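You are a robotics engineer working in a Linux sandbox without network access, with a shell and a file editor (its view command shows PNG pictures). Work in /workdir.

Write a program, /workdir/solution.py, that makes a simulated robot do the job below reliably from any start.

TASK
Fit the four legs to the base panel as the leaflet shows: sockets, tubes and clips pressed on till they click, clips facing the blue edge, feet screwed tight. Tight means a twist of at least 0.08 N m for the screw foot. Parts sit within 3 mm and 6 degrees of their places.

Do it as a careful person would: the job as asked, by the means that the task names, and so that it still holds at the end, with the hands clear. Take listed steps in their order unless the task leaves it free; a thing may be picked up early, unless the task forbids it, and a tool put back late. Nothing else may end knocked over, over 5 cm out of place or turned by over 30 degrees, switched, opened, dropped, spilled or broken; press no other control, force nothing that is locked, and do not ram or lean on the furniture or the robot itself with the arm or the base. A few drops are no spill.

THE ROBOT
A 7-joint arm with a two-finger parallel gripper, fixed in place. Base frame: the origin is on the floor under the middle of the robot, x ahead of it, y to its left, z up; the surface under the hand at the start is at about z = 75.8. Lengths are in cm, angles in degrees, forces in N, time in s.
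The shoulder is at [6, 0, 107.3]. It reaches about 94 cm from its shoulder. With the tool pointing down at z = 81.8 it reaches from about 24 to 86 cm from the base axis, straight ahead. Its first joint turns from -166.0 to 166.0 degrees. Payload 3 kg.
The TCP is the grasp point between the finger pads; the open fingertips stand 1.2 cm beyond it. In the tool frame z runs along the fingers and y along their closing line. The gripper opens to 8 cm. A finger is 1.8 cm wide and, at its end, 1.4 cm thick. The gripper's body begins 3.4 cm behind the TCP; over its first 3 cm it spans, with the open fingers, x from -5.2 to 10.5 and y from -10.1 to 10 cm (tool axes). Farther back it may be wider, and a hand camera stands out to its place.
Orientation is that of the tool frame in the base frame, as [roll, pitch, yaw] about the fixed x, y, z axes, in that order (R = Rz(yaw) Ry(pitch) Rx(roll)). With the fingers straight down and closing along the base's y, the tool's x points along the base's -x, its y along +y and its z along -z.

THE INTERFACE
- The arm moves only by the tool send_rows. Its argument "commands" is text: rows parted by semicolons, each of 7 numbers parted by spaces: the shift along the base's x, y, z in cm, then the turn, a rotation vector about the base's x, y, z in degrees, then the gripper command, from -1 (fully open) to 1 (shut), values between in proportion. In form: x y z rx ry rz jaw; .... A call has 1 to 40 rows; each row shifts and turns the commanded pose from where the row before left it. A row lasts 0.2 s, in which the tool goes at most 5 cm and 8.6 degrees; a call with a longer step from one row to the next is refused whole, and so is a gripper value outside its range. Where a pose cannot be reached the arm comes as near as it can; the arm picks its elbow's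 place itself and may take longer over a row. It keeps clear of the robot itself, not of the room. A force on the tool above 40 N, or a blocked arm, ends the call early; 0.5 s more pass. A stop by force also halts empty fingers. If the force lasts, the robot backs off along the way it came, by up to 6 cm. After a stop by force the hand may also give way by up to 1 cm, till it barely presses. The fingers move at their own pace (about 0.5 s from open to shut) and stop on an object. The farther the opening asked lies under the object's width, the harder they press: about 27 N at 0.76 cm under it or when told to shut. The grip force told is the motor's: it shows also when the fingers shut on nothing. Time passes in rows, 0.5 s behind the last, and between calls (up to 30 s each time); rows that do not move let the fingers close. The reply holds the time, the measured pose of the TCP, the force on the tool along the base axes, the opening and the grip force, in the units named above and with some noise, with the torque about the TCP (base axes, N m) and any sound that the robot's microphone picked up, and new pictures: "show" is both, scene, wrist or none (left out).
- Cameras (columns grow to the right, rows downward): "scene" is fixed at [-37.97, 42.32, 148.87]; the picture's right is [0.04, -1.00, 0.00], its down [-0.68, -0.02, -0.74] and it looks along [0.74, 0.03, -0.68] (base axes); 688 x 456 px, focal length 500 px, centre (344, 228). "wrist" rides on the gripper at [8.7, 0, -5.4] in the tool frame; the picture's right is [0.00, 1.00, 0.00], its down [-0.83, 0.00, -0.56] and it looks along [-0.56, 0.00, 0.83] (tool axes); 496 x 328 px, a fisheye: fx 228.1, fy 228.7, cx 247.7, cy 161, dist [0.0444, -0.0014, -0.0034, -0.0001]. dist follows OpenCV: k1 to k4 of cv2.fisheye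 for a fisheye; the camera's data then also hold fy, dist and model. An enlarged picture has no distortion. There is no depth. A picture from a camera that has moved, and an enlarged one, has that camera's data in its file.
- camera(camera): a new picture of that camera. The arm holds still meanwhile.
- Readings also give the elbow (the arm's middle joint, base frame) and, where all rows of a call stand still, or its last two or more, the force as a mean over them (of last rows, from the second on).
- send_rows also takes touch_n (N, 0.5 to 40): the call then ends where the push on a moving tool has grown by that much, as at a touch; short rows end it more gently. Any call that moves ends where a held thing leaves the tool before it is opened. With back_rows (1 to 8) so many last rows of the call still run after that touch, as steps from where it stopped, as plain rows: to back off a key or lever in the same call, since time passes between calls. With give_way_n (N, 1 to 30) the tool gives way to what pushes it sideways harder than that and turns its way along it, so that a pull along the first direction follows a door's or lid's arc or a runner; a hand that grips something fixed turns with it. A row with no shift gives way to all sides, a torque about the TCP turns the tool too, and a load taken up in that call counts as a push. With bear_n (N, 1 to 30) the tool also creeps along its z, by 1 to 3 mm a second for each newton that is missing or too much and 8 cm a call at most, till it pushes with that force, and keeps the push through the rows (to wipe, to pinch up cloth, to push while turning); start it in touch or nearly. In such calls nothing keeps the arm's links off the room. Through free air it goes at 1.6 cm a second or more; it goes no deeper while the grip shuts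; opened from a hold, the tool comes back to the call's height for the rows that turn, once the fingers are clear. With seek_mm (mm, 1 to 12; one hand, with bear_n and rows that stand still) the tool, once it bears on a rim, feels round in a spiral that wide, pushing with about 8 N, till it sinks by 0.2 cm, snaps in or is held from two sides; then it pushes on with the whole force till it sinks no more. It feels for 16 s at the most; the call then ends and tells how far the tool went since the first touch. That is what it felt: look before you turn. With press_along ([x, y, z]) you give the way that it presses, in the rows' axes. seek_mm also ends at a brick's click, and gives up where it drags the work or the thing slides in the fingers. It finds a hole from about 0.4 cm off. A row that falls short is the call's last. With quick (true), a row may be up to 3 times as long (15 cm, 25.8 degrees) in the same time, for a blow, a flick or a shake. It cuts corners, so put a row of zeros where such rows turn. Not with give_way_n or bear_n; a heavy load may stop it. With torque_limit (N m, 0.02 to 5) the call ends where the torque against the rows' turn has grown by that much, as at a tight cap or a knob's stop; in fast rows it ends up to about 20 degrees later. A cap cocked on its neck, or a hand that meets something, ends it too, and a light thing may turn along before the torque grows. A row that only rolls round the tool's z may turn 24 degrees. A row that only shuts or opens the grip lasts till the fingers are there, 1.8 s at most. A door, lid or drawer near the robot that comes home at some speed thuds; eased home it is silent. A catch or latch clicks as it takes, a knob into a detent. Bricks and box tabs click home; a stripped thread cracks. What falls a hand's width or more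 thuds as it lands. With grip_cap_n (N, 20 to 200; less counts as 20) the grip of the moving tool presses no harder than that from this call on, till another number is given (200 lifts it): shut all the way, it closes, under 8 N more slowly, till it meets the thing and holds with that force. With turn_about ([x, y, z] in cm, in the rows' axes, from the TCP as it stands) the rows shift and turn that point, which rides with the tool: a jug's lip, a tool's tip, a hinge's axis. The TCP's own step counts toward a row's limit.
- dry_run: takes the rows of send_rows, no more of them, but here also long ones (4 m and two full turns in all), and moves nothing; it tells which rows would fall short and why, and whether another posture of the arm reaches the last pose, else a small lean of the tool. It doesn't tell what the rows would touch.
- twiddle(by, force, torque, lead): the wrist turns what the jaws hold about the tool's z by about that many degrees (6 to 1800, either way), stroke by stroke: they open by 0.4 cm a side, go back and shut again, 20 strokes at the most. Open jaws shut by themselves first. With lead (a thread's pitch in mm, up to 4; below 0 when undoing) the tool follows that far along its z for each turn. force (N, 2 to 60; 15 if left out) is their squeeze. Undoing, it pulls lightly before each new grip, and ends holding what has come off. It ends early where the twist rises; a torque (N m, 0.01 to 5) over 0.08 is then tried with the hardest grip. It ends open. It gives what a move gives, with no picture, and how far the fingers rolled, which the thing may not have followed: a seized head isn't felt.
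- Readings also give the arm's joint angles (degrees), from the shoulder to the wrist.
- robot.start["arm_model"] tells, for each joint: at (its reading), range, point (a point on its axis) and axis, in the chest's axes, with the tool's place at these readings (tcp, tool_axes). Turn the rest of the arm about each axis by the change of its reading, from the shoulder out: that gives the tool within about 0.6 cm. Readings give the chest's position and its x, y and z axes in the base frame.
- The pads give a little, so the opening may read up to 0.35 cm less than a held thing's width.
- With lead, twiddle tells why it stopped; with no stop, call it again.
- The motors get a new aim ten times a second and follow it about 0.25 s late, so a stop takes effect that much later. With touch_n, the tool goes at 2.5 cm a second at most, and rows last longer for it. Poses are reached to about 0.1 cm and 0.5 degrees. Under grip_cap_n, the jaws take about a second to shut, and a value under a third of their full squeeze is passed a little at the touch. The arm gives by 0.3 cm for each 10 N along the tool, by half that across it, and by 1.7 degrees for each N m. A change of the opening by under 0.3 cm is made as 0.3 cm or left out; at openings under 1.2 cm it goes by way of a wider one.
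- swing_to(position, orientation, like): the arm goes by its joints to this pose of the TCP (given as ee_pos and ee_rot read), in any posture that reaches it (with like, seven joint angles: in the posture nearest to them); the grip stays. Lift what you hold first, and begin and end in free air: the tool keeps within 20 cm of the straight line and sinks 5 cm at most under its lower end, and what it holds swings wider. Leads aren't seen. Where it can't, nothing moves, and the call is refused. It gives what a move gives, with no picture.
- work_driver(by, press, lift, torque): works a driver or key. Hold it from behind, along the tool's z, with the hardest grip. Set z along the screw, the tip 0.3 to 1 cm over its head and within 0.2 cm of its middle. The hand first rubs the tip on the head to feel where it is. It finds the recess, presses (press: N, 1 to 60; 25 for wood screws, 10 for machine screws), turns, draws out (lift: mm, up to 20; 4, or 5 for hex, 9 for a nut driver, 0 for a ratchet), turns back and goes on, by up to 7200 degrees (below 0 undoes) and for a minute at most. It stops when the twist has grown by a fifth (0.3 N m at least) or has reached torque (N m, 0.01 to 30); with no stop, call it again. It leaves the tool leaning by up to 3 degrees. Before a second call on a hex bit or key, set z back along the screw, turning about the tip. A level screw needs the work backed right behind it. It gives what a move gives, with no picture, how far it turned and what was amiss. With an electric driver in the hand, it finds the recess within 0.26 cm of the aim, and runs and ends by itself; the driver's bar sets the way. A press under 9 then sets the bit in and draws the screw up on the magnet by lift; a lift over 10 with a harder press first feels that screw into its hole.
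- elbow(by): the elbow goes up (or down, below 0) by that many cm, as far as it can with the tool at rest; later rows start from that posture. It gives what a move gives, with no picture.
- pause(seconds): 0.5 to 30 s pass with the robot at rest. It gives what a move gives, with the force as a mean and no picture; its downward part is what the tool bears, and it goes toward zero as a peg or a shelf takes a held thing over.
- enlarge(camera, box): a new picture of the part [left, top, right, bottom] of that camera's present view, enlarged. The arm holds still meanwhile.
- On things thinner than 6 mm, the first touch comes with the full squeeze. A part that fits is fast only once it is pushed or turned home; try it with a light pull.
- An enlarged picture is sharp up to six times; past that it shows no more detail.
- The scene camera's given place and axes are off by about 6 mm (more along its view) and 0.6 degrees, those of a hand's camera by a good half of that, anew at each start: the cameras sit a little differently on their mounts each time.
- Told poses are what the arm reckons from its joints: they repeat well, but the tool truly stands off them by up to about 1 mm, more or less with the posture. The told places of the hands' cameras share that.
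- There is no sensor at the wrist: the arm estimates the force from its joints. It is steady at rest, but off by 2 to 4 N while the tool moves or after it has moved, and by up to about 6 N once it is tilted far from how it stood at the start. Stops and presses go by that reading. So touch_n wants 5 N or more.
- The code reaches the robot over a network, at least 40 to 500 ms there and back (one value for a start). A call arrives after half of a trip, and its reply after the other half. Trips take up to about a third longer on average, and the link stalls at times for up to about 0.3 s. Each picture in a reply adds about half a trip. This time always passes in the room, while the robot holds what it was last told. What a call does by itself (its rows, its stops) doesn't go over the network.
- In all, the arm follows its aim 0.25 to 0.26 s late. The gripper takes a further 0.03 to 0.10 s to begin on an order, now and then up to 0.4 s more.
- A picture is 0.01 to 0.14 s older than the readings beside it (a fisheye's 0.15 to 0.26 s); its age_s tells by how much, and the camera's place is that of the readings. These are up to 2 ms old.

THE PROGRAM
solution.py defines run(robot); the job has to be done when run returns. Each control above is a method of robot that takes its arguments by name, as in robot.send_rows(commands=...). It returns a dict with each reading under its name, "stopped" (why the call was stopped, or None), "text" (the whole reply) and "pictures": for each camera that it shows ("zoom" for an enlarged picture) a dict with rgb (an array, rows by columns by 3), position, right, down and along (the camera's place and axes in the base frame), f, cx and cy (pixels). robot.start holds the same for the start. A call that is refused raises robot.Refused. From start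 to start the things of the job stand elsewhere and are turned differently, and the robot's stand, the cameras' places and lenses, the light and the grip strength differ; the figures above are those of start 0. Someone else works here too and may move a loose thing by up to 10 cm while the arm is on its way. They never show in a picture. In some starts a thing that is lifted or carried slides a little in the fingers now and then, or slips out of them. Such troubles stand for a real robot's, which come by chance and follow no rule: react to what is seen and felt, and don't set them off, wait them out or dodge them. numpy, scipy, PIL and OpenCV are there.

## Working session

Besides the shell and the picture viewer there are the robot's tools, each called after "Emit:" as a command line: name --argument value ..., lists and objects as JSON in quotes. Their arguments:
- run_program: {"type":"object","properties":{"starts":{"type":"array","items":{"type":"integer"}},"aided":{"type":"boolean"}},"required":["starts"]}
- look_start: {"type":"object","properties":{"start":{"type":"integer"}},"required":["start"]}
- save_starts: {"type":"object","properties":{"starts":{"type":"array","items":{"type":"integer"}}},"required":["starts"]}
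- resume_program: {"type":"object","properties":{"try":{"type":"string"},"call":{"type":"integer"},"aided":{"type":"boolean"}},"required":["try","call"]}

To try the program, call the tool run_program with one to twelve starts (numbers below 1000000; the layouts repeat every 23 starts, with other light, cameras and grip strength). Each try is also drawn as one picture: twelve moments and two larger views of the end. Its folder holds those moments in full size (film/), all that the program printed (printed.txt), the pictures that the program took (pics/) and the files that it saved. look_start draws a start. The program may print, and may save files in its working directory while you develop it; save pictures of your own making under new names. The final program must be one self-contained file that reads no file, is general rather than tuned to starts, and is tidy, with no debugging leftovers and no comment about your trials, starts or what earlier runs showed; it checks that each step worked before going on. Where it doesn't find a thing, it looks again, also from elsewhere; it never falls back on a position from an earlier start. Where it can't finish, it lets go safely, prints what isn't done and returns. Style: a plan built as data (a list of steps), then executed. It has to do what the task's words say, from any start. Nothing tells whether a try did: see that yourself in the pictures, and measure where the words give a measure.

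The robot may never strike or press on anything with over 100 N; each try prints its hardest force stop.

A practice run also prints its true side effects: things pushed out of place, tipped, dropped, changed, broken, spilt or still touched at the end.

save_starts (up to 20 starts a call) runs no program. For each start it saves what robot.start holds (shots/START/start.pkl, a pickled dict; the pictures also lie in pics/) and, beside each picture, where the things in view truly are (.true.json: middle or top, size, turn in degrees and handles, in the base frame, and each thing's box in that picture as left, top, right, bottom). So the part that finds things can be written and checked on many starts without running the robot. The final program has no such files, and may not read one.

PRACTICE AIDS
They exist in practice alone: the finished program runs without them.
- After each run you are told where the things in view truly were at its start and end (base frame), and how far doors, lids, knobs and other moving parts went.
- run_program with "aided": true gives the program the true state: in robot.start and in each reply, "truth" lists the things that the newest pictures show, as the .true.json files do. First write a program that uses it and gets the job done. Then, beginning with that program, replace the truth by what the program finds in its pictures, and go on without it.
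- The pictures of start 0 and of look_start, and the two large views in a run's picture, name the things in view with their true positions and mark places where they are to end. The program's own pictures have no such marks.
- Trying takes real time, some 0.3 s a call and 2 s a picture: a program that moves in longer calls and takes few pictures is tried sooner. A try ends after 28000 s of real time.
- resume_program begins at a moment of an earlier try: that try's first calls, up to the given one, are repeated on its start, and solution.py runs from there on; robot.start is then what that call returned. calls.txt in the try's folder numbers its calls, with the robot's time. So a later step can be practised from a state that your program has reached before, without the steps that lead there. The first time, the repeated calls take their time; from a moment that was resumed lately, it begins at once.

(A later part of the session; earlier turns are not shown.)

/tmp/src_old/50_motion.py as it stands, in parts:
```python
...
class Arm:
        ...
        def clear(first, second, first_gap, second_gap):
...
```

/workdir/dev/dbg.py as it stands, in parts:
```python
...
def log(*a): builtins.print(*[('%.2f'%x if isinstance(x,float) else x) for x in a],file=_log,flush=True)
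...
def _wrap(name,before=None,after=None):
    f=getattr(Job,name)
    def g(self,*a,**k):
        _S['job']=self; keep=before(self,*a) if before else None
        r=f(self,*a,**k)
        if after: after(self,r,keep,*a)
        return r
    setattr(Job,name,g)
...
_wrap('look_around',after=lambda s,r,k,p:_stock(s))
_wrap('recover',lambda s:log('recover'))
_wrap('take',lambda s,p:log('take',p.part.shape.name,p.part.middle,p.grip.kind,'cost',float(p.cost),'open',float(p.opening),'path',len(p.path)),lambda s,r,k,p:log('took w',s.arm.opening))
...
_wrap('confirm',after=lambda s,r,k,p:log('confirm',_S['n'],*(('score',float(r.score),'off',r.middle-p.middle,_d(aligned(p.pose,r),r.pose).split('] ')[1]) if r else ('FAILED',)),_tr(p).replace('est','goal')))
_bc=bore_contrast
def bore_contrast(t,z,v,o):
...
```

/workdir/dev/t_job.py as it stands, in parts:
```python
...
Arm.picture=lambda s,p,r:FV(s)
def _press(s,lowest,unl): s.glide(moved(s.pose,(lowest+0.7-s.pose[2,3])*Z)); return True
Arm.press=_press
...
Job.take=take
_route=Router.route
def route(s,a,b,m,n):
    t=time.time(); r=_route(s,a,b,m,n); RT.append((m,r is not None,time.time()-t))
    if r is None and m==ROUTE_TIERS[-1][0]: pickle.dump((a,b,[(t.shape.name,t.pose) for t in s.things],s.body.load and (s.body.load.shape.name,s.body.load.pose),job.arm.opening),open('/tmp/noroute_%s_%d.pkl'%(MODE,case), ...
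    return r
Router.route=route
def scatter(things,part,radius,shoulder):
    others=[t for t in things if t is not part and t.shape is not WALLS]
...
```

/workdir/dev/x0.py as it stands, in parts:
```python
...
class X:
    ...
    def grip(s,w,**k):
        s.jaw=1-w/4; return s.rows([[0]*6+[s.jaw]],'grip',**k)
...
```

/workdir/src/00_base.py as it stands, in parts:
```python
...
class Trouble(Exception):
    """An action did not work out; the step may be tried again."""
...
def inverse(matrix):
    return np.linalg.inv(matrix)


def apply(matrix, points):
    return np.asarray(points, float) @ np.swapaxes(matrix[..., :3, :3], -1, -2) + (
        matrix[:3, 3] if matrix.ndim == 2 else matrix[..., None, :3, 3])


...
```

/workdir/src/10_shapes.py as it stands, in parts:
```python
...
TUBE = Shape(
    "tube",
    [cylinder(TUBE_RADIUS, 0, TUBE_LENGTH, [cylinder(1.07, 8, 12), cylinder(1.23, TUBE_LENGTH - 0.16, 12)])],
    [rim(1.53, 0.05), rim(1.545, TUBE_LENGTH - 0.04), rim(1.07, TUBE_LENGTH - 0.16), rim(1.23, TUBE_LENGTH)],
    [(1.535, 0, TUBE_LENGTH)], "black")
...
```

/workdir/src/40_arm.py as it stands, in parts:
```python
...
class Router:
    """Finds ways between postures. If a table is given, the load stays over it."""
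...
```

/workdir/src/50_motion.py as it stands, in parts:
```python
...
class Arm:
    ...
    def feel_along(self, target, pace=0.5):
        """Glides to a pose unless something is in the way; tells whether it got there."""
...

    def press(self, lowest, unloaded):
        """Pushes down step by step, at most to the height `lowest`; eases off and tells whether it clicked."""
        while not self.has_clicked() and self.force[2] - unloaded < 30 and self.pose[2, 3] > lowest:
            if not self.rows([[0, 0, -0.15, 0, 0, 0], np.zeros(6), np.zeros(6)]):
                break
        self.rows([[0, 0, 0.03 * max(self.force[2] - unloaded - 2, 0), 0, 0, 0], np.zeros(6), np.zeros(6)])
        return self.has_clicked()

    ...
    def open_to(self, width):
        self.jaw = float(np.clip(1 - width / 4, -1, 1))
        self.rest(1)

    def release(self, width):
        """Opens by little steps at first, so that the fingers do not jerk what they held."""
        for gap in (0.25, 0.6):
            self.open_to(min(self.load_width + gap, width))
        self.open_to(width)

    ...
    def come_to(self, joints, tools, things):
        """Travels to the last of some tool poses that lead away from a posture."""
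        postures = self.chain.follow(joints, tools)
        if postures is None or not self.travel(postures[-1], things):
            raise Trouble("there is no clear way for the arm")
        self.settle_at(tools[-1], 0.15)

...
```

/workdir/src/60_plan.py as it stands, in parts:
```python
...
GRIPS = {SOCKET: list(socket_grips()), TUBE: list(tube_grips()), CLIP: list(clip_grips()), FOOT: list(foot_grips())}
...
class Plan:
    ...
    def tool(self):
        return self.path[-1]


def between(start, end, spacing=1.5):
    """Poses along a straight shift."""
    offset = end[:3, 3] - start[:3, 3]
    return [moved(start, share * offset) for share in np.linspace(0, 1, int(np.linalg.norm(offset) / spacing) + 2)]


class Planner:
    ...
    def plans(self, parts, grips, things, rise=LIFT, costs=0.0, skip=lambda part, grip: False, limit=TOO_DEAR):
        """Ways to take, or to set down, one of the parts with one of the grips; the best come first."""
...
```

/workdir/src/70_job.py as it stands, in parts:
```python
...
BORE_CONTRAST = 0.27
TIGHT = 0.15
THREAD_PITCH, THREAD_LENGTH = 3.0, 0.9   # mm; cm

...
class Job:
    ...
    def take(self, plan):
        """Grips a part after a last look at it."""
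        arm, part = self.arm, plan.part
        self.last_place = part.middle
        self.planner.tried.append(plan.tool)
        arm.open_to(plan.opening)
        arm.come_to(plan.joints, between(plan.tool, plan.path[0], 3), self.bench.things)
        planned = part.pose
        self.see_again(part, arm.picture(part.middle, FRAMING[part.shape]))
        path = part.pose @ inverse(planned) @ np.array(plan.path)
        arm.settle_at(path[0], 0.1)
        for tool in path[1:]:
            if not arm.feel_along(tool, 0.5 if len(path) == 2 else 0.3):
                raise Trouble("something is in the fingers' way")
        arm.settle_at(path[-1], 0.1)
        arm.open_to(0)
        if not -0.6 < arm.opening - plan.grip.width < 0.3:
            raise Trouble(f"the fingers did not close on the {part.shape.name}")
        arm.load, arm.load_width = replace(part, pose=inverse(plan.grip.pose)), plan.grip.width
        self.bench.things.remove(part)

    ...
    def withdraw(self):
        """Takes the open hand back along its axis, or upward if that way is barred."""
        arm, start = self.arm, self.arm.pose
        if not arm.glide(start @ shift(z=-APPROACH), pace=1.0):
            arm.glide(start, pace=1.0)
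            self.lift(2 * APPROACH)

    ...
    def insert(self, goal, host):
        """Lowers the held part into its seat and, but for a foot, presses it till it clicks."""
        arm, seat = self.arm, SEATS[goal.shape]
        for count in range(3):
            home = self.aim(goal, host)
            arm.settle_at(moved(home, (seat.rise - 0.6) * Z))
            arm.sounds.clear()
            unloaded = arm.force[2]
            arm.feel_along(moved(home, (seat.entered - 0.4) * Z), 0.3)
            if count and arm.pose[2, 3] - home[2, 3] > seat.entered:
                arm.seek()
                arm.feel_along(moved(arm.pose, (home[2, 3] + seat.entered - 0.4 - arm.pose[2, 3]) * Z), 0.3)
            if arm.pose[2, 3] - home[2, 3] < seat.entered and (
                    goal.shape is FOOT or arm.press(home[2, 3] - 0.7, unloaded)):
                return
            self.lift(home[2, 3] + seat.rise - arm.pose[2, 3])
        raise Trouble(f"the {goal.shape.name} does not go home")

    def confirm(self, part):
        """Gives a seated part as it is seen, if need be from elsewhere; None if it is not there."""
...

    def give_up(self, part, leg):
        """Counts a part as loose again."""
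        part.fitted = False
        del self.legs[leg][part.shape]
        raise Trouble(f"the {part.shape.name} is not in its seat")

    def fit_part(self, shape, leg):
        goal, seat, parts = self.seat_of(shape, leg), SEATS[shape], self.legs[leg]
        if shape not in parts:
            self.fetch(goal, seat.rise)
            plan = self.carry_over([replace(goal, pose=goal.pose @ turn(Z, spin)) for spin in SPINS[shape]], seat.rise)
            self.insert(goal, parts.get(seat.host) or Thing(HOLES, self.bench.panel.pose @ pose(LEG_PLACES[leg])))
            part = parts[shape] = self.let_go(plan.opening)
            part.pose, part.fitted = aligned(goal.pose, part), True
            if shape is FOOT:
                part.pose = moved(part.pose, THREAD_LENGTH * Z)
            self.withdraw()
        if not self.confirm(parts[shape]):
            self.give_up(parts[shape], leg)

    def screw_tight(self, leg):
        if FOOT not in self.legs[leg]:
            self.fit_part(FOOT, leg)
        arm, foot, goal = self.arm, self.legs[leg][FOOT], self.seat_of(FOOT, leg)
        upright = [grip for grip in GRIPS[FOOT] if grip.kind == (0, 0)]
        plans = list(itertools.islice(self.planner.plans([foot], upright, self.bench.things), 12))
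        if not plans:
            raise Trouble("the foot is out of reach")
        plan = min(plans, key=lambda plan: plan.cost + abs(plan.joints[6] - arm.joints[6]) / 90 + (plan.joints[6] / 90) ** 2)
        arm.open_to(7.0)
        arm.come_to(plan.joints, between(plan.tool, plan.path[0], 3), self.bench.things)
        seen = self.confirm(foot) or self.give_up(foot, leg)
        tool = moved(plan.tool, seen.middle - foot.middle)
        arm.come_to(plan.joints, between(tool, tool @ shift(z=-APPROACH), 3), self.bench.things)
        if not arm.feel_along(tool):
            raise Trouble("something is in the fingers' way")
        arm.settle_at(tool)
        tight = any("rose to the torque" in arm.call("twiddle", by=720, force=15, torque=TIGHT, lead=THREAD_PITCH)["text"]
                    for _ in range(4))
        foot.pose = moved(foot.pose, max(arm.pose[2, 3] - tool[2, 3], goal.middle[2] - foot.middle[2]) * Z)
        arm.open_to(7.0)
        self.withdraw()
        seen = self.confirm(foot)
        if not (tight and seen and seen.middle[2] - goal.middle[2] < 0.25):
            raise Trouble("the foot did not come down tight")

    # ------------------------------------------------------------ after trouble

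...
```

```bash
cd /workdir; for n in 23 27 28 30 34 36; do awk '/^== /{s=($2=="tube")} s&&/^confirm/{print}' runs/014_start$n/log.txt | cut -c1-130; done; cat /tmp/job_plain.txt | tail -7
```

```text
confirm 195 score 0.74 off [-0.07  0.05 -0.  ] [-0.1 -0.2  0. ] TRUE-goal [-0.04  0.05  0.  ] yaw -25.0 tilt 0
confirm 239 score 0.78 off [-0.32 -0.08  0.1 ] [ 2.6  0.2 -0. ] TRUE-goal [-0.25 -0.23  0.1 ] yaw 4.0 tilt 3
confirm 276 score 0.72 off [ 0.01 -0.05  0.  ] [ 0.  -0.1 -0. ] TRUE-goal [-0.04  0.05  0.  ] yaw 105.0 tilt 0
confirm 328 score 0.72 off [-0.07  0.04 -0.03] [ 0.1  0.2 -0. ] TRUE-goal [-0.06  0.06  0.  ] yaw -8.0 tilt 0
confirm 207 score 0.74 off [0.15 0.04 0.06] [-1.2 -0.4  0. ] TRUE-goal [ 0.15  0.01 -0.  ] yaw 125.0 tilt 1
confirm 245 score 0.76 off [-0.02 -0.01  0.07] [0.  0.2 0. ] TRUE-goal [ 0.01 -0.09 -0.  ] yaw -35.0 tilt 0
confirm 280 score 0.64 off [-0.   -0.01  0.04] [ 0.  -0.2  0. ] TRUE-goal [-0.07 -0.08 -0.  ] yaw 110.0 tilt 0
confirm 329 score 0.63 off [ 0.01 -0.03  0.03] [0.  0.3 0. ] TRUE-goal [ 0.   -0.09 -0.  ] yaw -25.0 tilt 0
confirm 203 score 0.79 off [-0.02 -0.03 -0.  ] [0.  0.4 0. ] TRUE-goal [-0.08  0.02 -0.  ] yaw 135.0 tilt 0
confirm 240 score 0.75 off [-0.03  0.08 -0.02] [-0.   0.1 -0. ] TRUE-goal [ 0.01  0.03 -0.  ] yaw -55.0 tilt 0
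confirm 289 score 0.74 off [-0.06 -0.01  0.  ] [ 0. -0. -0.] TRUE-goal [-0.08  0.01 -0.  ] yaw 105.0 tilt 0
confirm 335 score 0.65 off [-0.04  0.04 -0.05] [ 0.   0.3 -0. ] TRUE-goal [ 0.01  0.03 -0.  ] yaw -24.0 tilt 0
confirm 195 score 0.81 off [ 0.03 -0.01  0.03] [-0.2  0.   0. ] TRUE-goal [0.02 0.02 0.01] yaw -18.0 tilt 0
confirm 227 score 0.78 off [ 0.02 -0.02  0.02] [-0.1  0.2  0. ] TRUE-goal [0.02 0.02 0.01] yaw -70.0 tilt 0
confirm 261 score 0.74 off [ 0.02 -0.05  0.01] [ 0.2  0.8 -0. ] TRUE-goal [0.02 0.02 0.01] yaw 90.0 tilt 0
confirm 299 score 0.73 off [0.02 0.02 0.15] [-0.2 -0.8  0. ] TRUE-goal [ 0.02 -0.08  0.01] yaw -95.0 tilt 1
confirm 204 score 0.68 off [-0.42 -0.01  0.03] [ 2.2  0.6 -0. ] TRUE-goal [-0.47 -0.01  0.21] yaw 91.0 tilt 4
confirm 236 score 0.69 off [-0.01  0.02  0.07] [0.5 0.  0. ] TRUE-goal [ 0.01 -0.01  0.01] yaw -147.0 tilt 0
confirm 276 score 0.79 off [0.04 0.06 0.01] [0.  0.1 0. ] TRUE-goal [0.03 0.   0.01] yaw -75.0 tilt 0
confirm 307 score 0.70 off [-0.12 -0.02  0.08] [ 1.  -0.6 -0. ] TRUE-goal [-0.09 -0.1   0.01] yaw -60.0 tilt 1
confirm 239 score 0.78 off [ 0.07 -0.01  0.08] [ 1.1 -0.2 -0. ] TRUE-goal [ 0.04  0.06 -0.  ] yaw -70.0 tilt 1
confirm 268 score 0.78 off [-0.04 -0.    0.02] [ 0.1  0.3 -0. ] TRUE-goal [-0.03  0.06 -0.  ] yaw -111.0 tilt 0
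confirm 314 score 0.75 off [0.01 0.02 0.05] [-0.   0.3 -0. ] TRUE-goal [-0.06  0.05 -0.  ] yaw 63.0 tilt 0
confirm 369 score 0.65 off [-0.   -0.06  0.01] [ 0.1 -0.7 -0. ] TRUE-goal [-0.03  0.05 -0.  ] yaw -47.0 tilt 0
plain 6 ok 65s takes 15 calls 359 short 0 tiers [44, 1, 0] noroute 0 rt 7s gap  
plain 7 ok 90s takes 15 calls 351 short 0 tiers [46, 0, 0] noroute 0 rt 5s gap  
plain 8 ok 64s takes 15 calls 352 short 0 tiers [46, 0, 0] noroute 0 rt 5s gap  
plain 9 ok 84s takes 17 calls 389 short 0 tiers [49, 0, 0] noroute 0 rt 7s gap  
plain 10 ok 90s takes 17 calls 396 short 0 tiers [50, 0, 0] noroute 0 rt 6s gap  
plain 11 ok 57s takes 15 calls 352 short 0 tiers [45, 1, 0] noroute 0 rt 5s gap  
plain 12 ok 73s takes 16 calls 364 short 0 tiers [47, 0, 0] noroute 0 rt 5s gap  
```

```bash
cd /workdir; ps aux | grep t_job | head -3; OMP_NUM_THREADS=1 V=1 timeout 240 python dev/t_job.py plain 13; tail -3 /tmp/job_plain.txt
```

```text
agent     8978  0.0  0.0   4320  2672 ?        S    00:01   0:00 grep t_job
press on the rear left socket 0
  take socket [ 82.21 -12.35  76.01] (0, 0, 0) 0.2
press on the rear right socket 3
  take socket [59.03 54.4  76.01] (0, 0, 0) 0.2
press on the front left socket 6
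  take socket [ 58.32 -20.96  76.  ] (0, 0, 0) 0.2
press on the front right socket 9
  take socket [53.24 29.24 76.  ] (0, 0, 0) 0.2
press on the rear left tube 12
  take tube [80.9  27.19 75.6 ] (5.5, 78, 0) 3.2
press on the rear right tube 16
  take tube [ 58.73 -48.26  75.58] (9.2, 90, 0) 2.1
press on the front left tube 21
  take tube [88.76 11.44 75.54] (10.2, 90, 0.6) 3.8
  take tube [60.99  4.96 77.36] (8.2, 90, 0) 2.1
press on the front right tube 43
  take tube [ 83.26 -42.84  75.58] (0.6, 135, 0.6) 8.2
  take tube [60.99  4.96 77.36] (9.2, 90, 0) 1.9
press on the front left clip 77
  take clip [ 84.04 -22.43  75.24] (270, 50, 1.0) 5.8
press on the front right clip 79
  take clip [68.21 30.59 75.22] (0, 0, 0) 1.1
  take clip [60.99  4.96 77.01] (270, 50, 0.7) 3.9
put in the rear left foot 89
  take foot [49.15 52.36 76.63] (0, 0) 0.0
screw the rear left foot tight 91
put in the rear right foot 92
  take foot [ 66.34 -44.13  76.59] (0, 0) 0.0
screw the rear right foot tight 94
put in the front left foot 94
  take foot [ 48.39 -15.62  76.63] (0, 0) 0.0
screw the front left foot tight 96
put in the front right foot 97
  take foot [48.77 18.67 76.63] (-15, 0) 0.9
screw the front right foot tight 100
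take the hand away 100
plain 13 ok 100s takes 17 calls 398 short 0 tiers [47, 2, 0] noroute 0 rt 8s gap  
plain 11 ok 57s takes 15 calls 352 short 0 tiers [45, 1, 0] noroute 0 rt 5s gap  
plain 12 ok 73s takes 16 calls 364 short 0 tiers [47, 0, 0] noroute 0 rt 5s gap  
plain 13 ok 100s takes 17 calls 398 short 0 tiers [47, 2, 0] noroute 0 rt 8s gap  
```

```bash
cd /workdir; cat > dev/ed.py <<'EOF'
def sub(f,a,b):
    f='/workdir/src/'+f; s=open(f).read(); assert s.count(a)==1,(f,a,s.count(a)); open(f,'w').write(s.replace(a,b))
def cut(f,a,b,new):
    f='/workdir/src/'+f; s=open(f).read(); i=s.index(a); j=s.index(b,i) if b else len(s); open(f,'w').write(s[:i]+new+s[j:])
EOF
python - <<'EOF'
exec(open('/workdir/dev/ed.py').read())
f='70_job.py'
sub(f,'''    def give_up(self''','''    def straighten(self, part, seen):
        """If a seated part is seen to lean, takes hold of it and presses it down once more."""
        arm, top = self.arm, part.shape.middle + part.shape.bounds.half[2] * Z
        if np.linalg.norm((apply(seen.pose, top) - apply(part.pose, top))[:2]) < LEANING:
            return
        grips = [grip for grip in GRIPS[part.shape] if grip.for_fitting]
        if plan := next(self.planner.plans([part], grips, self.bench.things), None):
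            arm.open_to(plan.opening)
            arm.come_to(plan.joints, between(plan.tool, plan.path[0], 3), self.bench.things)
            if arm.feel_along(plan.tool):
                arm.close_on(plan.grip.width)
                arm.sounds.clear()
                arm.press(plan.tool[2, 3] - 0.5, arm.force[2], 22)
                arm.release(plan.opening)
            self.withdraw()

    def give_up(self''')
sub(f,'''        if not self.confirm(parts[shape]):
            self.give_up(parts[shape], leg)
''','''        seen = self.confirm(parts[shape]) or self.give_up(parts[shape], leg)
        if shape is TUBE:
            self.straighten(parts[shape], seen)
''')
sub(f,'''            raise Trouble("the foot did not come down tight")
''','''            raise Trouble("the foot did not come down tight")
        self.straighten(foot, seen)
''')
sub(f,'TIGHT = 0.15\n','LEANING = 0.27\nTIGHT = 0.15\n')
sub(f,'''        arm.open_to(0)
        if not -0.6 < arm.opening - plan.grip.width < 0.3:
            raise Trouble(f"the fingers did not close on the {part.shape.name}")
        arm.load, arm.load_width = replace(part, pose=inverse(plan.grip.pose)), plan.grip.width
''','''        arm.close_on(plan.grip.width)
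        arm.load = replace(part, pose=inverse(plan.grip.pose))
''')
sub(f,'arm.press(home[2, 3] - 0.7, unloaded))','arm.press(home[2, 3] - 0.7, unloaded, 30))')
f='50_motion.py'
sub(f,'def press(self, lowest, unloaded):','def press(self, lowest, unloaded, hardest):')
sub(f,'unloaded < 30 and','unloaded < hardest and')
sub(f,'''    def release(self''','''    def close_on(self, width):
        self.open_to(0)
        self.load_width = width
        if not -0.6 < self.opening - width < 0.3:
            raise Trouble("the fingers did not close on the part")

    def release(self''')
EOF
sed -i 's/def _press(s,lowest,unl)/def _press(s,lowest,unl,h)/' dev/t_job.py
python - <<'EOF'
s=open('/workdir/dev/dbg.py').read()
s=s.replace("_bc=bore_contrast","""_route=Router.route
def _r(self,a,b,m,n):
    r=_route(self,a,b,m,n)
    if n: log('route',m,None if r is None else len(r))
    return r
Router.route=_r
_bc=bore_contrast""")
s=s.replace("_wrap('recover'","_wrap('straighten',lambda s,p,seen:_S['n'],lambda s,r,k,p,seen:k!=_S['n'] and log('STRAIGHTENED'))\n_wrap('recover'")
open('/workdir/dev/dbg.py','w').write(s)
EOF
dev/mk; sleep 400; tail -7 /tmp/job_plain.txt
```

```text
plain 13 ok 100s takes 17 calls 398 short 0 tiers [47, 2, 0] noroute 0 rt 8s gap  
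plain 14 ok 80s takes 17 calls 391 short 0 tiers [47, 2, 0] noroute 0 rt 8s gap  
plain 15 ok 98s takes 18 calls 419 short 0 tiers [51, 2, 0] noroute 0 rt 9s gap  
plain 16 ok 65s takes 15 calls 349 short 0 tiers [45, 0, 0] noroute 0 rt 4s gap  
plain 17 ok 55s takes 15 calls 354 short 0 tiers [44, 1, 0] noroute 0 rt 5s gap  
plain 18 ok 100s takes 17 calls 402 short 0 tiers [51, 0, 0] noroute 0 rt 6s gap  
plain 19 FAIL 40s takes 3 calls 386 short 0 tiers [161, 0, 0] noroute 0 rt 2s gap  ['front right socket: no socket is to be seen', 'front right socket: no socket is to be seen', 'front right socket: no socket is to be seen', 'front right socket: no socket is to be seen', 'front right socket: no socket is to be seen']
```

Emit:
run_program --starts '[25,26,29,31,32,33,42]' --aided true

```text
start 25: the program ran to its end; ended at 1249 s after 566 calls; force stops 0; side effects: none; picture: runs/021_start25/film.png
truly, at the start (base frame, cm): leg socket middle [13.7, 45.6, 75.9], turned -46.0 degrees; leg socket middle [49.4, 7.4, 75.9], turned -40.0 degrees; leg socket middle [50.4, 57.0, 75.9], turned -62.0 degrees; leg socket middle [58.9, 18.2, 75.9], turned -110.0 degrees; leg tube middle [-4.1, 55.5, 75.6], turned -167.0 degrees; leg tube middle [64.0, -8.9, 75.5], turned -106.0 degrees; leg tube middle [13.8, 78.1, 75.6], turned -100.0 degrees; leg tube middle [70.1, -6.0, 75.6], turned 169.0 degrees; kickboard clip middle [30.7, 66.1, 75.2], turned -167.0 degrees; kickboard clip middle [82.0, 30.0, 75.2], turned 55.0 degrees; screw foot middle [21.8, 33.5, 76.6], turned 15.0 degrees; screw foot middle [77.9, -1.6, 76.6], turned 22.0 degrees; screw foot middle [2.6, 68.7, 76.6], turned -32.0 degrees; screw foot middle [82.9, 9.6, 76.6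], turned -41.0 degrees
truly, at the end (base frame, cm): leg socket middle [58.8, 30.5, 76.7], turned 45.0 degrees; leg socket middle [26.0, 40.2, 76.7], turned 45.0 degrees; leg socket middle [37.6, 51.8, 76.7], turned 45.0 degrees; leg socket middle [47.2, 19.0, 76.7], turned 45.0 degrees; leg tube middle [47.2, 19.0, 82.1], turned -45.0 degrees; leg tube middle [58.8, 30.5, 82.1], turned -33.0 degrees; leg tube middle [37.6, 51.7, 82.1], turned -15.0 degrees; leg tube middle [26.0, 40.1, 82.1], turned 105.0 degrees; kickboard clip middle [46.8, 18.5, 79.9], turned -44.0 degrees; kickboard clip middle [25.6, 39.7, 79.9], turned -45.0 degrees; screw foot middle [47.2, 19.0, 87.7], turned -145.0 degrees; screw foot middle [58.8, 30.5, 87.7], turned -159.0 degrees; screw foot middle [26.0, 40.1, 87.7], turned -22.0 degrees; screw foot middle [37.6, 51.7, 87.7], turned -112.0 degrees
All four legs are fitted.

start 26: the program ran to its end; ended at 1396 s after 593 calls; force stops 0; side effects: none; picture: runs/021_start26/film.png
truly, at the start (base frame, cm): leg socket middle [42.7, 54.7, 75.9], turned -97.0 degrees; leg socket middle [42.0, -23.0, 75.9], turned 65.0 degrees; leg socket middle [62.5, 29.0, 75.9], turned 153.0 degrees; leg socket middle [52.4, -24.5, 75.9], turned -48.0 degrees; leg tube middle [38.6, 35.1, 75.6], turned 124.0 degrees; leg tube middle [36.8, -44.6, 75.6], turned -146.0 degrees; leg tube middle [76.7, 42.5, 75.6], turned 119.0 degrees; leg tube middle [73.7, -13.0, 75.6], turned 141.0 degrees; kickboard clip middle [75.4, 12.0, 75.2], turned 161.0 degrees; kickboard clip middle [69.0, -25.7, 75.2], turned 175.0 degrees; screw foot middle [51.8, 32.3, 76.6], turned -117.0 degrees; screw foot middle [74.8, -36.0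, 76.6], turned -148.0 degrees; screw foot middle [56.8, 56.0, 76.6], turned 15.0 degrees; screw foot middle [52.3, -41.8, 76.6], turned -75.0 degrees; drilled block middle [52.5, 43.5, 75.6], turned -90.0 degrees
truly, at the end (base frame, cm): leg socket middle [63.2, 20.0, 76.7], turned 0.0 degrees; leg socket middle [46.8, 20.0, 76.7], turned -90.0 degrees; leg socket middle [46.8, -10.0, 76.7], turned 90.0 degrees; leg socket middle [63.2, -10.0, 76.7], turned 0.0 degrees; leg tube middle [63.2, 20.0, 82.1], turned 90.0 degrees; leg tube middle [46.8, 20.0, 82.1], turned 60.0 degrees; leg tube middle [46.8, -10.0, 82.1], turned -48.0 degrees; leg tube middle [63.1, -10.0, 82.1], turned -79.0 degrees; kickboard clip middle [46.2, 20.0, 79.9], turned -90.0 degrees; kickboard clip middle [46.2, -10.0, 79.9], turned -89.0 degrees; screw foot middle [46.9, 20.0, 87.7], turned -153.0 degrees; screw foot middle [63.1, 19.9, 87.7], turned 116.0 degrees; screw foot middle [63.1, -10.1, 87.7], turned -145.0 degrees; screw foot middle [46.8, -10.0, 87.7], turned -30.0 degrees
All four legs are fitted.

start 29: the program ran to its end; ended at 1271 s after 592 calls; force stops 1, the hardest at 40 N; side effects: none; picture: runs/021_start29/film.png
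truly, at the start (base frame, cm): leg socket middle [10.3, 40.2, 75.9], turned 82.0 degrees; leg socket middle [72.5, -9.2, 75.9], turned 62.0 degrees; leg socket middle [18.8, 50.7, 75.9], turned -128.0 degrees; leg socket middle [58.8, 16.1, 75.9], turned 141.0 degrees; leg tube middle [34.6, 57.9, 75.6], turned 147.0 degrees; leg tube middle [45.8, 4.0, 75.6], turned -14.0 degrees; leg tube middle [5.4, 63.9, 75.6], turned 31.0 degrees; leg tube middle [80.6, 1.9, 75.6], turned 113.0 degrees; kickboard clip middle [23.5, 77.3, 75.2], turned 95.0 degrees; kickboard clip middle [67.2, 21.4, 75.2], turned -95.0 degrees; screw foot middle [-2.8, 51.6, 76.6], turned 82.0 degrees; screw foot middle [83.5, 22.8, 76.6], turned -138.0 degrees; screw foot middle [15.2, 32.2, 76.6], turned -164.0 degrees; screw foot middle [58.9, -0.3, 77.2], turned -44.0 degrees; drilled block middle [61.3, 2.3, 75.6], turned -44.0 degrees
truly, at the end (base frame, cm): leg socket middle [43.7, 15.4, 76.7], turned 45.0 degrees; leg socket middle [34.1, 48.2, 76.7], turned 135.0 degrees; leg socket middle [22.5, 36.6, 76.7], turned 135.0 degrees; leg socket middle [55.3, 27.0, 76.7], turned 135.0 degrees; leg tube middle [34.1, 48.2, 82.1], turned 135.0 degrees; leg tube middle [55.3, 27.0, 82.1], turned -35.0 degrees; leg tube middle [22.5, 36.7, 82.1], turned 105.0 degrees; leg tube middle [43.7, 15.4, 82.1], turned -15.0 degrees; kickboard clip middle [22.0, 36.2, 79.9], turned -45.0 degrees; kickboard clip middle [43.3, 15.0, 79.9], turned -44.0 degrees; screw foot middle [34.1, 48.2, 87.7], turned -88.0 degrees; screw foot middle [22.5, 36.7, 87.7], turned 42.0 degrees; screw foot middle [43.8, 15.3, 87.7], turned 55.0 degrees; screw foot middle [55.3, 27.0, 87.7], turned -164.0 degrees
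press on the front right clip: the part slipped out of the fingers
All four legs are fitted.

start 31: the program ran to its end; ended at 1234 s after 591 calls; force stops 0; side effects: none; picture: runs/021_start31/film.png
truly, at the start (base frame, cm): leg socket middle [18.4, 63.9, 75.9], turned 48.0 degrees; leg socket middle [50.2, 23.7, 75.9], turned -39.0 degrees; leg socket middle [29.5, 85.3, 75.9], turned -140.0 degrees; leg socket middle [64.9, 35.2, 75.9], turned 18.0 degrees; leg tube middle [-5.3, 71.8, 75.6], turned -123.0 degrees; leg tube middle [56.7, 54.0, 75.6], turned -81.0 degrees; leg tube middle [34.2, 71.8, 75.6], turned 172.0 degrees; leg tube middle [43.1, 18.4, 75.6], turned 137.0 degrees; kickboard clip middle [7.0, 82.3, 75.2], turned 59.0 degrees; kickboard clip middle [70.3, 41.5, 75.2], turned 154.0 degrees; screw foot middle [2.2, 63.8, 77.2], turned -45.0 degrees; screw foot middle [76.0, 9.8, 76.6], turned 63.0 degrees; screw foot middle [11.6, 57.4, 76.6], turned 80.0 degrees; screw foot middle [79.9, 44.8, 76.6], turned 90.0 degrees; drilled block middle [9.9, 71.4, 75.6], turned -45.0 degrees
truly, at the end (base frame, cm): leg socket middle [34.1, 62.4, 76.7], turned -135.0 degrees; leg socket middle [22.5, 50.8, 76.7], turned 45.0 degrees; leg socket middle [43.7, 29.6, 76.7], turned 45.0 degrees; leg socket middle [55.3, 41.2, 76.7], turned -45.0 degrees; leg tube middle [22.5, 50.8, 82.1], turned 125.0 degrees; leg tube middle [43.7, 29.6, 82.1], turned -27.0 degrees; leg tube middle [34.1, 62.4, 82.1], turned -25.0 degrees; leg tube middle [55.3, 41.2, 82.1], turned -45.0 degrees; kickboard clip middle [22.0, 50.4, 79.9], turned -46.0 degrees; kickboard clip middle [43.3, 29.1, 79.9], turned -44.0 degrees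; screw foot middle [22.4, 50.8, 87.7], turned 33.0 degrees; screw foot middle [55.3, 41.2, 87.7], turned -168.0 degrees; screw foot middle [34.1, 62.3, 87.7], turned -151.0 degrees; screw foot middle [43.7, 29.6, 87.7], turned -111.0 degrees
All four legs are fitted.

start 32: the program ran to its end; ended at 758 s after 448 calls; force stops 0; side effects: none; picture: runs/021_start32/film.png
truly, at the start (base frame, cm): leg socket middle [36.4, 34.7, 75.9], turned 59.0 degrees; leg socket middle [48.4, -20.0, 75.9], turned -172.0 degrees; leg socket middle [52.1, 36.2, 75.9], turned 141.0 degrees; leg socket middle [42.7, -40.4, 75.9], turned -23.0 degrees; leg tube middle [70.4, 57.5, 75.6], turned 165.0 degrees; leg tube middle [35.4, -20.5, 75.6], turned 38.0 degrees; leg tube middle [37.8, 64.0, 75.6], turned 122.0 degrees; leg tube middle [66.7, -5.7, 75.6], turned -71.0 degrees; kickboard clip middle [72.7, 21.3, 75.2], turned -105.0 degrees; kickboard clip middle [79.6, -21.6, 75.2], turned 89.0 degrees; screw foot middle [43.4, 54.4, 75.9], turned 171.0 degrees; screw foot middle [31.4, -11.5, 76.6], turned -50.0 degrees; screw foot middle [62.7, 57.6, 76.6], turned 6.0 degrees; screw foot middle [70.2, -33.8, 76.6], turned 87.0 degrees; drilled block middle [47.5, -28.5, 75.6], turned -90.0 degrees
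truly, at the end (base frame, cm): leg socket middle [41.8, 25.0, 76.7], turned -180.0 degrees; leg socket middle [41.8, -5.0, 76.7], turned -90.0 degrees; leg socket middle [58.2, 25.0, 76.7], turned 0.0 degrees; leg socket middle [58.2, -5.0, 76.7], turned 0.0 degrees; leg tube middle [41.9, -5.0, 82.1], turned -31.0 degrees; leg tube middle [58.2, -5.0, 82.1], turned 129.0 degrees; leg tube middle [41.8, 25.0, 82.1], turned 50.0 degrees; leg tube middle [58.2, 25.0, 82.1], turned 157.0 degrees; kickboard clip middle [41.2, 25.0, 79.9], turned -90.0 degrees; kickboard clip middle [72.9, -6.9, 76.1], turned 170.0 degrees; screw foot middle [43.4, 54.4, 75.9], turned 171.0 degrees; screw foot middle [31.4, -11.5, 76.6], turned -50.0 degrees; screw foot middle [47.1, -43.9, 76.6], turned 96.0 degrees; screw foot middle [70.2, -33.8, 76.6], turned 87.0 degrees
press on the front right tube: the part slipped out of the fingers
press on the front right clip: the part slipped out of the fingers
press on the front right clip: no clip can be gripped
press on the front right clip: no clip can be gripped
press on the front right clip: no clip can be gripped
press on the front right clip: no clip can be gripped
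Not done: press on the front right clip; put in the rear left foot; screw the rear left foot tight; put in the rear right foot; screw the rear right foot tight; put in the front left foot; screw the front left foot tight; put in the front right foot; screw the front right foot tight; take the hand away

start 33: the program ran to its end; ended at 1490 s after 766 calls; force stops 0; side effects: none; picture: runs/021_start33/film.png
truly, at the start (base frame, cm): leg socket middle [20.2, 52.3, 75.9], turned 165.0 degrees; leg socket middle [55.6, 6.9, 75.9], turned 14.0 degrees; leg socket middle [26.5, 62.9, 75.9], turned 60.0 degrees; leg socket middle [68.3, -8.8, 75.9], turned 171.0 degrees; leg tube middle [34.6, 75.8, 75.6], turned -5.0 degrees; leg tube middle [69.9, 20.5, 75.6], turned 45.0 degrees; leg tube middle [31.2, 57.8, 75.5], turned 113.0 degrees; leg tube middle [55.2, 14.8, 75.6], turned -32.0 degrees; kickboard clip middle [53.9, 49.0, 75.2], turned 134.0 degrees; kickboard clip middle [87.2, 17.8, 75.2], turned -74.0 degrees; screw foot middle [0.5, 60.5, 76.6], turned -58.0 degrees; screw foot middle [40.4, 12.2, 76.6], turned 172.0 degrees; screw foot middle [20.4, 34.5, 76.6], turned 143.0 degrees; screw foot middle [65.1, 34.6, 76.6], turned 65.0 degrees; leaflet middle [69.2, 64.5, 87.3], turned -51.0 degrees
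truly, at the end (base frame, cm): leg socket middle [47.2, 18.9, 76.7], turned 45.0 degrees; leg socket middle [26.0, 40.2, 76.7], turned -45.0 degrees; leg socket middle [58.8, 30.5, 76.7], turned -45.0 degrees; leg socket middle [37.6, 51.8, 76.7], turned 45.0 degrees; leg tube middle [26.0, 40.2, 82.1], turned 14.0 degrees; leg tube middle [58.8, 30.5, 82.1], turned -45.0 degrees; leg tube middle [37.6, 51.7, 82.1], turned 123.0 degrees; leg tube middle [47.2, 18.9, 82.1], turned 18.0 degrees; kickboard clip middle [25.6, 39.7, 79.9], turned -45.0 degrees; kickboard clip middle [46.8, 18.5, 79.9], turned -45.0 degrees; screw foot middle [58.8, 30.5, 87.7], turned -8.0 degrees; screw foot middle [47.3, 18.9, 87.7], turned -54.0 degrees; screw foot middle [26.0, 40.2, 87.7], turned -29.0 degrees; screw foot middle [37.7, 51.7, 87.7], turned -145.0 degrees
press on the rear left socket: the socket is not where it was
press on the rear left socket: the part slipped out of the fingers
press on the rear left socket: the part slipped out of the fingers
press on the front right socket: the part slipped out of the fingers
press on the front left tube: the part slipped out of the fingers
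press on the front right tube: the tube does not go home
press on the front right clip: the part slipped out of the fingers
All four legs are fitted.

start 42: the program ran to its end; ended at 1408 s after 578 calls; force stops 0; side effects: none; picture: runs/021_start42/film.png
truly, at the start (base frame, cm): leg socket middle [72.0, 15.0, 75.9], turned -61.0 degrees; leg socket middle [52.2, -55.4, 75.9], turned -172.0 degrees; leg socket middle [60.4, 23.2, 75.9], turned -43.0 degrees; leg socket middle [73.3, -19.7, 75.9], turned 100.0 degrees; leg tube middle [65.9, 36.2, 75.6], turned 19.0 degrees; leg tube middle [39.2, -31.2, 75.5], turned 0.0 degrees; leg tube middle [50.6, 45.7, 75.6], turned -150.0 degrees; leg tube middle [72.4, -36.2, 75.6], turned -152.0 degrees; kickboard clip middle [71.5, 1.4, 75.2], turned 165.0 degrees; kickboard clip middle [59.1, -28.8, 75.2], turned -6.0 degrees; screw foot middle [47.5, 18.6, 76.6], turned 53.0 degrees; screw foot middle [33.4, -17.1, 76.6], turned -105.0 degrees; screw foot middle [38.1, 46.4, 76.6], turned -81.0 degrees; screw foot middle [48.5, -28.2, 76.6], turned 15.0 degrees; drilled block middle [47.5, 33.5, 75.6], turned -90.0 degrees
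truly, at the end (base frame, cm): leg socket middle [58.2, 10.0, 76.7], turned -90.0 degrees; leg socket middle [58.2, -20.0, 76.7], turned -90.0 degrees; leg socket middle [41.8, -20.0, 76.7], turned 0.0 degrees; leg socket middle [41.8, 10.0, 76.7], turned 90.0 degrees; leg tube middle [58.2, 10.0, 82.1], turned -27.0 degrees; leg tube middle [41.8, -20.0, 82.1], turned -78.0 degrees; leg tube middle [58.2, -20.0, 82.1], turned -80.0 degrees; leg tube middle [41.8, 10.0, 82.1], turned 120.0 degrees; kickboard clip middle [41.2, 10.0, 79.9], turned -91.0 degrees; kickboard clip middle [41.2, -20.0, 79.9], turned -90.0 degrees; screw foot middle [41.8, 10.1, 87.7], turned -42.0 degrees; screw foot middle [41.8, -20.0, 87.7], turned 9.0 degrees; screw foot middle [58.2, 9.9, 87.7], turned -167.0 degrees; screw foot middle [58.2, -20.0, 87.7], turned 99.0 degrees
All four legs are fitted.
```

```bash
cd /workdir; for n in 29 32 33; do echo "#### $n"; grep -B3 -A1 '^!!' runs/021_start$n/log.txt | grep -v '^--' | cut -c1-210 | head -48; done; grep -n -i 'stop' runs/021_start29/log.txt | grep -v twidd | cut -c1-330
```

```text
#### 29
    374 send_ 604.30 [67.88, 21.42, 75.82] [-179.8, -0.3, -4.7] F [0.8, -0.3, 0.4] w 4.10 q    
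took w 4.10
    375 send_ 606.30 [67.85, 21.41, 79.35] [-179.8, -0.3, -4.7] F [0.8, 0.1, 0.0] w 0.00 q    stopped in row 6: the held thing left the tool
!! press on the front right clip: the part slipped out of the fingers
recover
    589 swing 1269.70 [33.88, 34.66, 109.32] [-179.8, -24.2, -59.9] F [0.8, -1.5, 0.5] w 8.00 q [60, -12, 0, 128, -22, 77, -53] dq 0.8  
    590 send_ 1270.50 [33.9, 34.65, 109.29] [-179.9, -24.2, -60.0] F [1.0, -1.2, 0.3] w 8.00 q    
    591 picture [36.8 29.7 75.8] 26
!! All four legs are fitted.
END T 1115.60 calls 591 cpu 130.50 MB 301
#### 32
set_down [54.06 10.   77.27] 1
route 1.60 6
    327 swing 574.00 [69.86, 37.32, 81.99] [174.6, -20.1, -83.2] F [0.1, -0.3, -0.8] w 0.00 q [35, 65, -1, 51, -15, 79, -57] dq 0.4  heard: thud|stopped: the held thing left the tool
!! press on the front right tube: the part slipped out of the fingers
recover
set_down [54.06 10.   76.92] 1
    413 swing 718.00 [71.34, -2.42, 91.38] [179.9, 0.1, 139.5] F [0.3, -0.9, -1.8] w 4.09 q [0, 28, -2, 103, 2, 49, 37] dq 2.2  
    414 swing 719.50 [68.01, 1.84, 90.11] [179.5, 0.1, 129.8] F [0.8, 2.6, 0.7] w 0.00 q [2, 24, 0, 112, 1, 43, 52] dq 40.8  heard: thud|stopped: the held thing left the tool
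!! press on the front right clip: the part slipped out of the fingers
recover
    421 picture [68.   1.8 75.8] 19
stock [0, 0, 0, 0, 0] l0.90 b0.81 b0.80 f0.87 f0.80 f0.71 f0.74 c0.71 T 730.12
== clip 3 T 730.12
!! press on the front right clip: no clip can be gripped
recover
    428 picture [68.   1.8 75.8] 19
stock [0, 0, 0, 0, 0] l0.90 b0.81 b0.80 f0.87 f0.80 f0.71 f0.74 c0.71 T 737.63
== clip 3 T 737.63
!! press on the front right clip: no clip can be gripped
recover
    435 picture [68.   1.8 75.8] 19
stock [0, 0, 0, 0, 0] l0.90 b0.81 b0.80 f0.87 f0.80 f0.71 f0.74 c0.71 T 743.13
== clip 3 T 743.13
!! press on the front right clip: no clip can be gripped
recover
    442 picture [68.   1.8 75.8] 19
stock [0, 0, 0, 0, 0] l0.90 b0.81 b0.80 f0.87 f0.80 f0.71 f0.74 c0.71 T 748.56
== clip 3 T 748.56
!! press on the front right clip: no clip can be gripped
    443 send_ 753.00 [69.44, -1.87, 97.76] [170.1, -12.4, -176.0] F [0.5, 0.5, -0.6] w 8.01 q    
    445 swing 756.50 [52.84, 10.0, 109.26] [179.9, -24.1, -179.8] F [-0.5, -0.3, -0.7] w 8.01 q [6, 2, 4, 110, 4, 92, 9] dq 3.7  
    446 send_ 757.30 [52.84, 10.0, 109.26] [179.9, -24.1, -179.8] F [-0.5, -0.3, -0.7] w 8.01 q    
    447 picture [47.1 10.  75.7] 26
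!! Not done: press on the front right clip; put in the rear left foot; screw the rear left foot tight; put in the rear right foot; screw the rear right foot tight; put in the front left foot; screw the front le
END T 753.64 calls 447 cpu 134.41 MB 302
#### 33
    47 send_ 87.60 [68.27, -9.06, 83.22] [179.9, -0.1, -9.9] F [-0.0, -0.2, -1.5] w 6.08 q    
    48 send_ 88.80 [68.4, -9.0, 83.26] [-179.6, 0.5, -9.4] F [-2.4, -1.8, 0.0] w 6.08 q    
    49 picture [68.4 -8.9 76. ] 5.50
!! press on the rear left socket: the socket is not where it was
recover
    66 send_ 116.50 [26.44, 62.92, 77.23] [179.8, 0.0, -29.7] F [-0.3, -0.8, -0.6] w 4.10 q    
took w 4.10
    67 send_ 118.40 [26.46, 62.88, 80.8] [179.8, 0.0, -29.7] F [0.6, -0.1, -0.8] w 0.00 q    stopped in row 6: the held thing left the tool
!! press on the rear left socket: the part slipped out of the fingers
recover
    82 send_ 142.10 [20.29, 52.33, 77.24] [179.9, -0.3, -104.6] F [0.8, -1.3, -0.4] w 4.10 q    
took w 4.10
    83 send_ 144.00 [20.29, 52.3, 80.71] [179.9, -0.3, -104.6] F [0.1, -0.9, -1.6] w 0.00 q    stopped in row 6: the held thing left the tool
!! press on the rear left socket: the part slipped out of the fingers
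recover
    202 send_ 326.80 [23.48, 51.88, 80.75] [-179.9, 0.2, -105.4] F [-1.2, -0.7, -2.5] w 4.10 q    
    203 swing 328.80 [39.57, 37.29, 85.43] [179.8, 0.1, -165.2] F [-2.9, -0.7, -0.9] w 4.10 q [47, 14, 1, 137, 0, 28, 33] dq 0.7  
    204 swing 330.70 [47.18, 18.9, 80.23] [179.9, -0.2, 134.7] F [-0.7, 0.3, -0.5] w 0.00 q [25, 17, 0, 146, 1, 17, 69] dq 1.1  stopped: the held thing left the tool
!! press on the front right socket: the part slipped out of the fingers
recover
    337 send_ 532.50 [30.23, 76.12, 75.55] [179.9, 11.4, 175.6] F [-0.5, -0.7, -1.2] w 3.08 q    
took w 3.08
    338 send_ 534.10 [30.22, 76.09, 78.92] [180.0, 11.4, 175.7] F [-1.1, -0.3, -0.5] w 0.00 q    stopped in row 6: the held thing left the tool
!! press on the front left tube: the part slipped out of the fingers
recover
    458 send_ 713.80 [47.53, 18.83, 86.62] [-179.5, -62.6, 164.0] F [3.1, -1.4, 3.3] w 3.00 q    
    459 send_ 715.00 [47.52, 18.83, 86.62] [-179.6, -62.6, 164.1] F [3.5, -1.7, 2.8] w 3.00 q    
    460 send_ 717.00 [47.4, 18.88, 90.85] [-179.6, -62.9, 164.1] F [0.4, -1.2, -2.7] w 3.00 q    
!! press on the front right tube: the tube does not go home
recover
    575 send_ 910.30 [87.83, 18.01, 75.72] [-179.9, -20.1, 16.5] F [-1.5, -0.9, 0.9] w 4.10 q    
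took w 4.10
    576 send_ 912.10 [87.83, 18.05, 79.24] [-179.8, -20.1, 16.5] F [0.4, -1.1, -1.9] w 0.00 q    stopped in row 6: the held thing left the tool
!! press on the front right clip: the part slipped out of the fingers
recover
    763 swing 1488.60 [45.17, 36.11, 109.28] [-179.9, -24.0, -149.8] F [1.3, -1.6, -2.0] w 8.00 q [41, 12, 0, 98, 4, 94, 10] dq 0.2  
    764 send_ 1489.40 [45.2, 36.08, 109.24] [-180.0, -24.1, -149.8] F [1.3, -1.7, -2.0] w 8.00 q    
    765 picture [40.3 33.2 75.8] 26
!! All four legs are fitted.
END T 1330.14 calls 765 cpu 153.24 MB 301
463:    375 send_ 606.30 [67.85, 21.41, 79.35] [-179.8, -0.3, -4.7] F [0.8, 0.1, 0.0] w 0.00 q    stopped in row 6: the held thing left the tool
484:    390 send_ 639.80 [70.83, 21.27, 75.87] [-179.9, 0.2, -167.0] F [0.5, -0.6, 2.7] w 4.04 q    stopped in row 1: the force on the tool passed its limit at 40 N (the readings are from after the stop)
562:    453 send_ 740.40 [34.11, 48.26, 90.71] [179.7, 0.4, 154.8] F [1.9, -0.4, 0.0] w 5.28 q   {'touch_n': 9} stopped in row 10: the force on the tool changed by as much as was asked
655:    526 send_ 1013.40 [22.45, 36.53, 90.72] [179.6, 15.2, 65.2] F [0.8, -0.3, 1.6] w 5.28 q   {'touch_n': 9} stopped in row 10: the force on the tool changed by as much as was asked
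```

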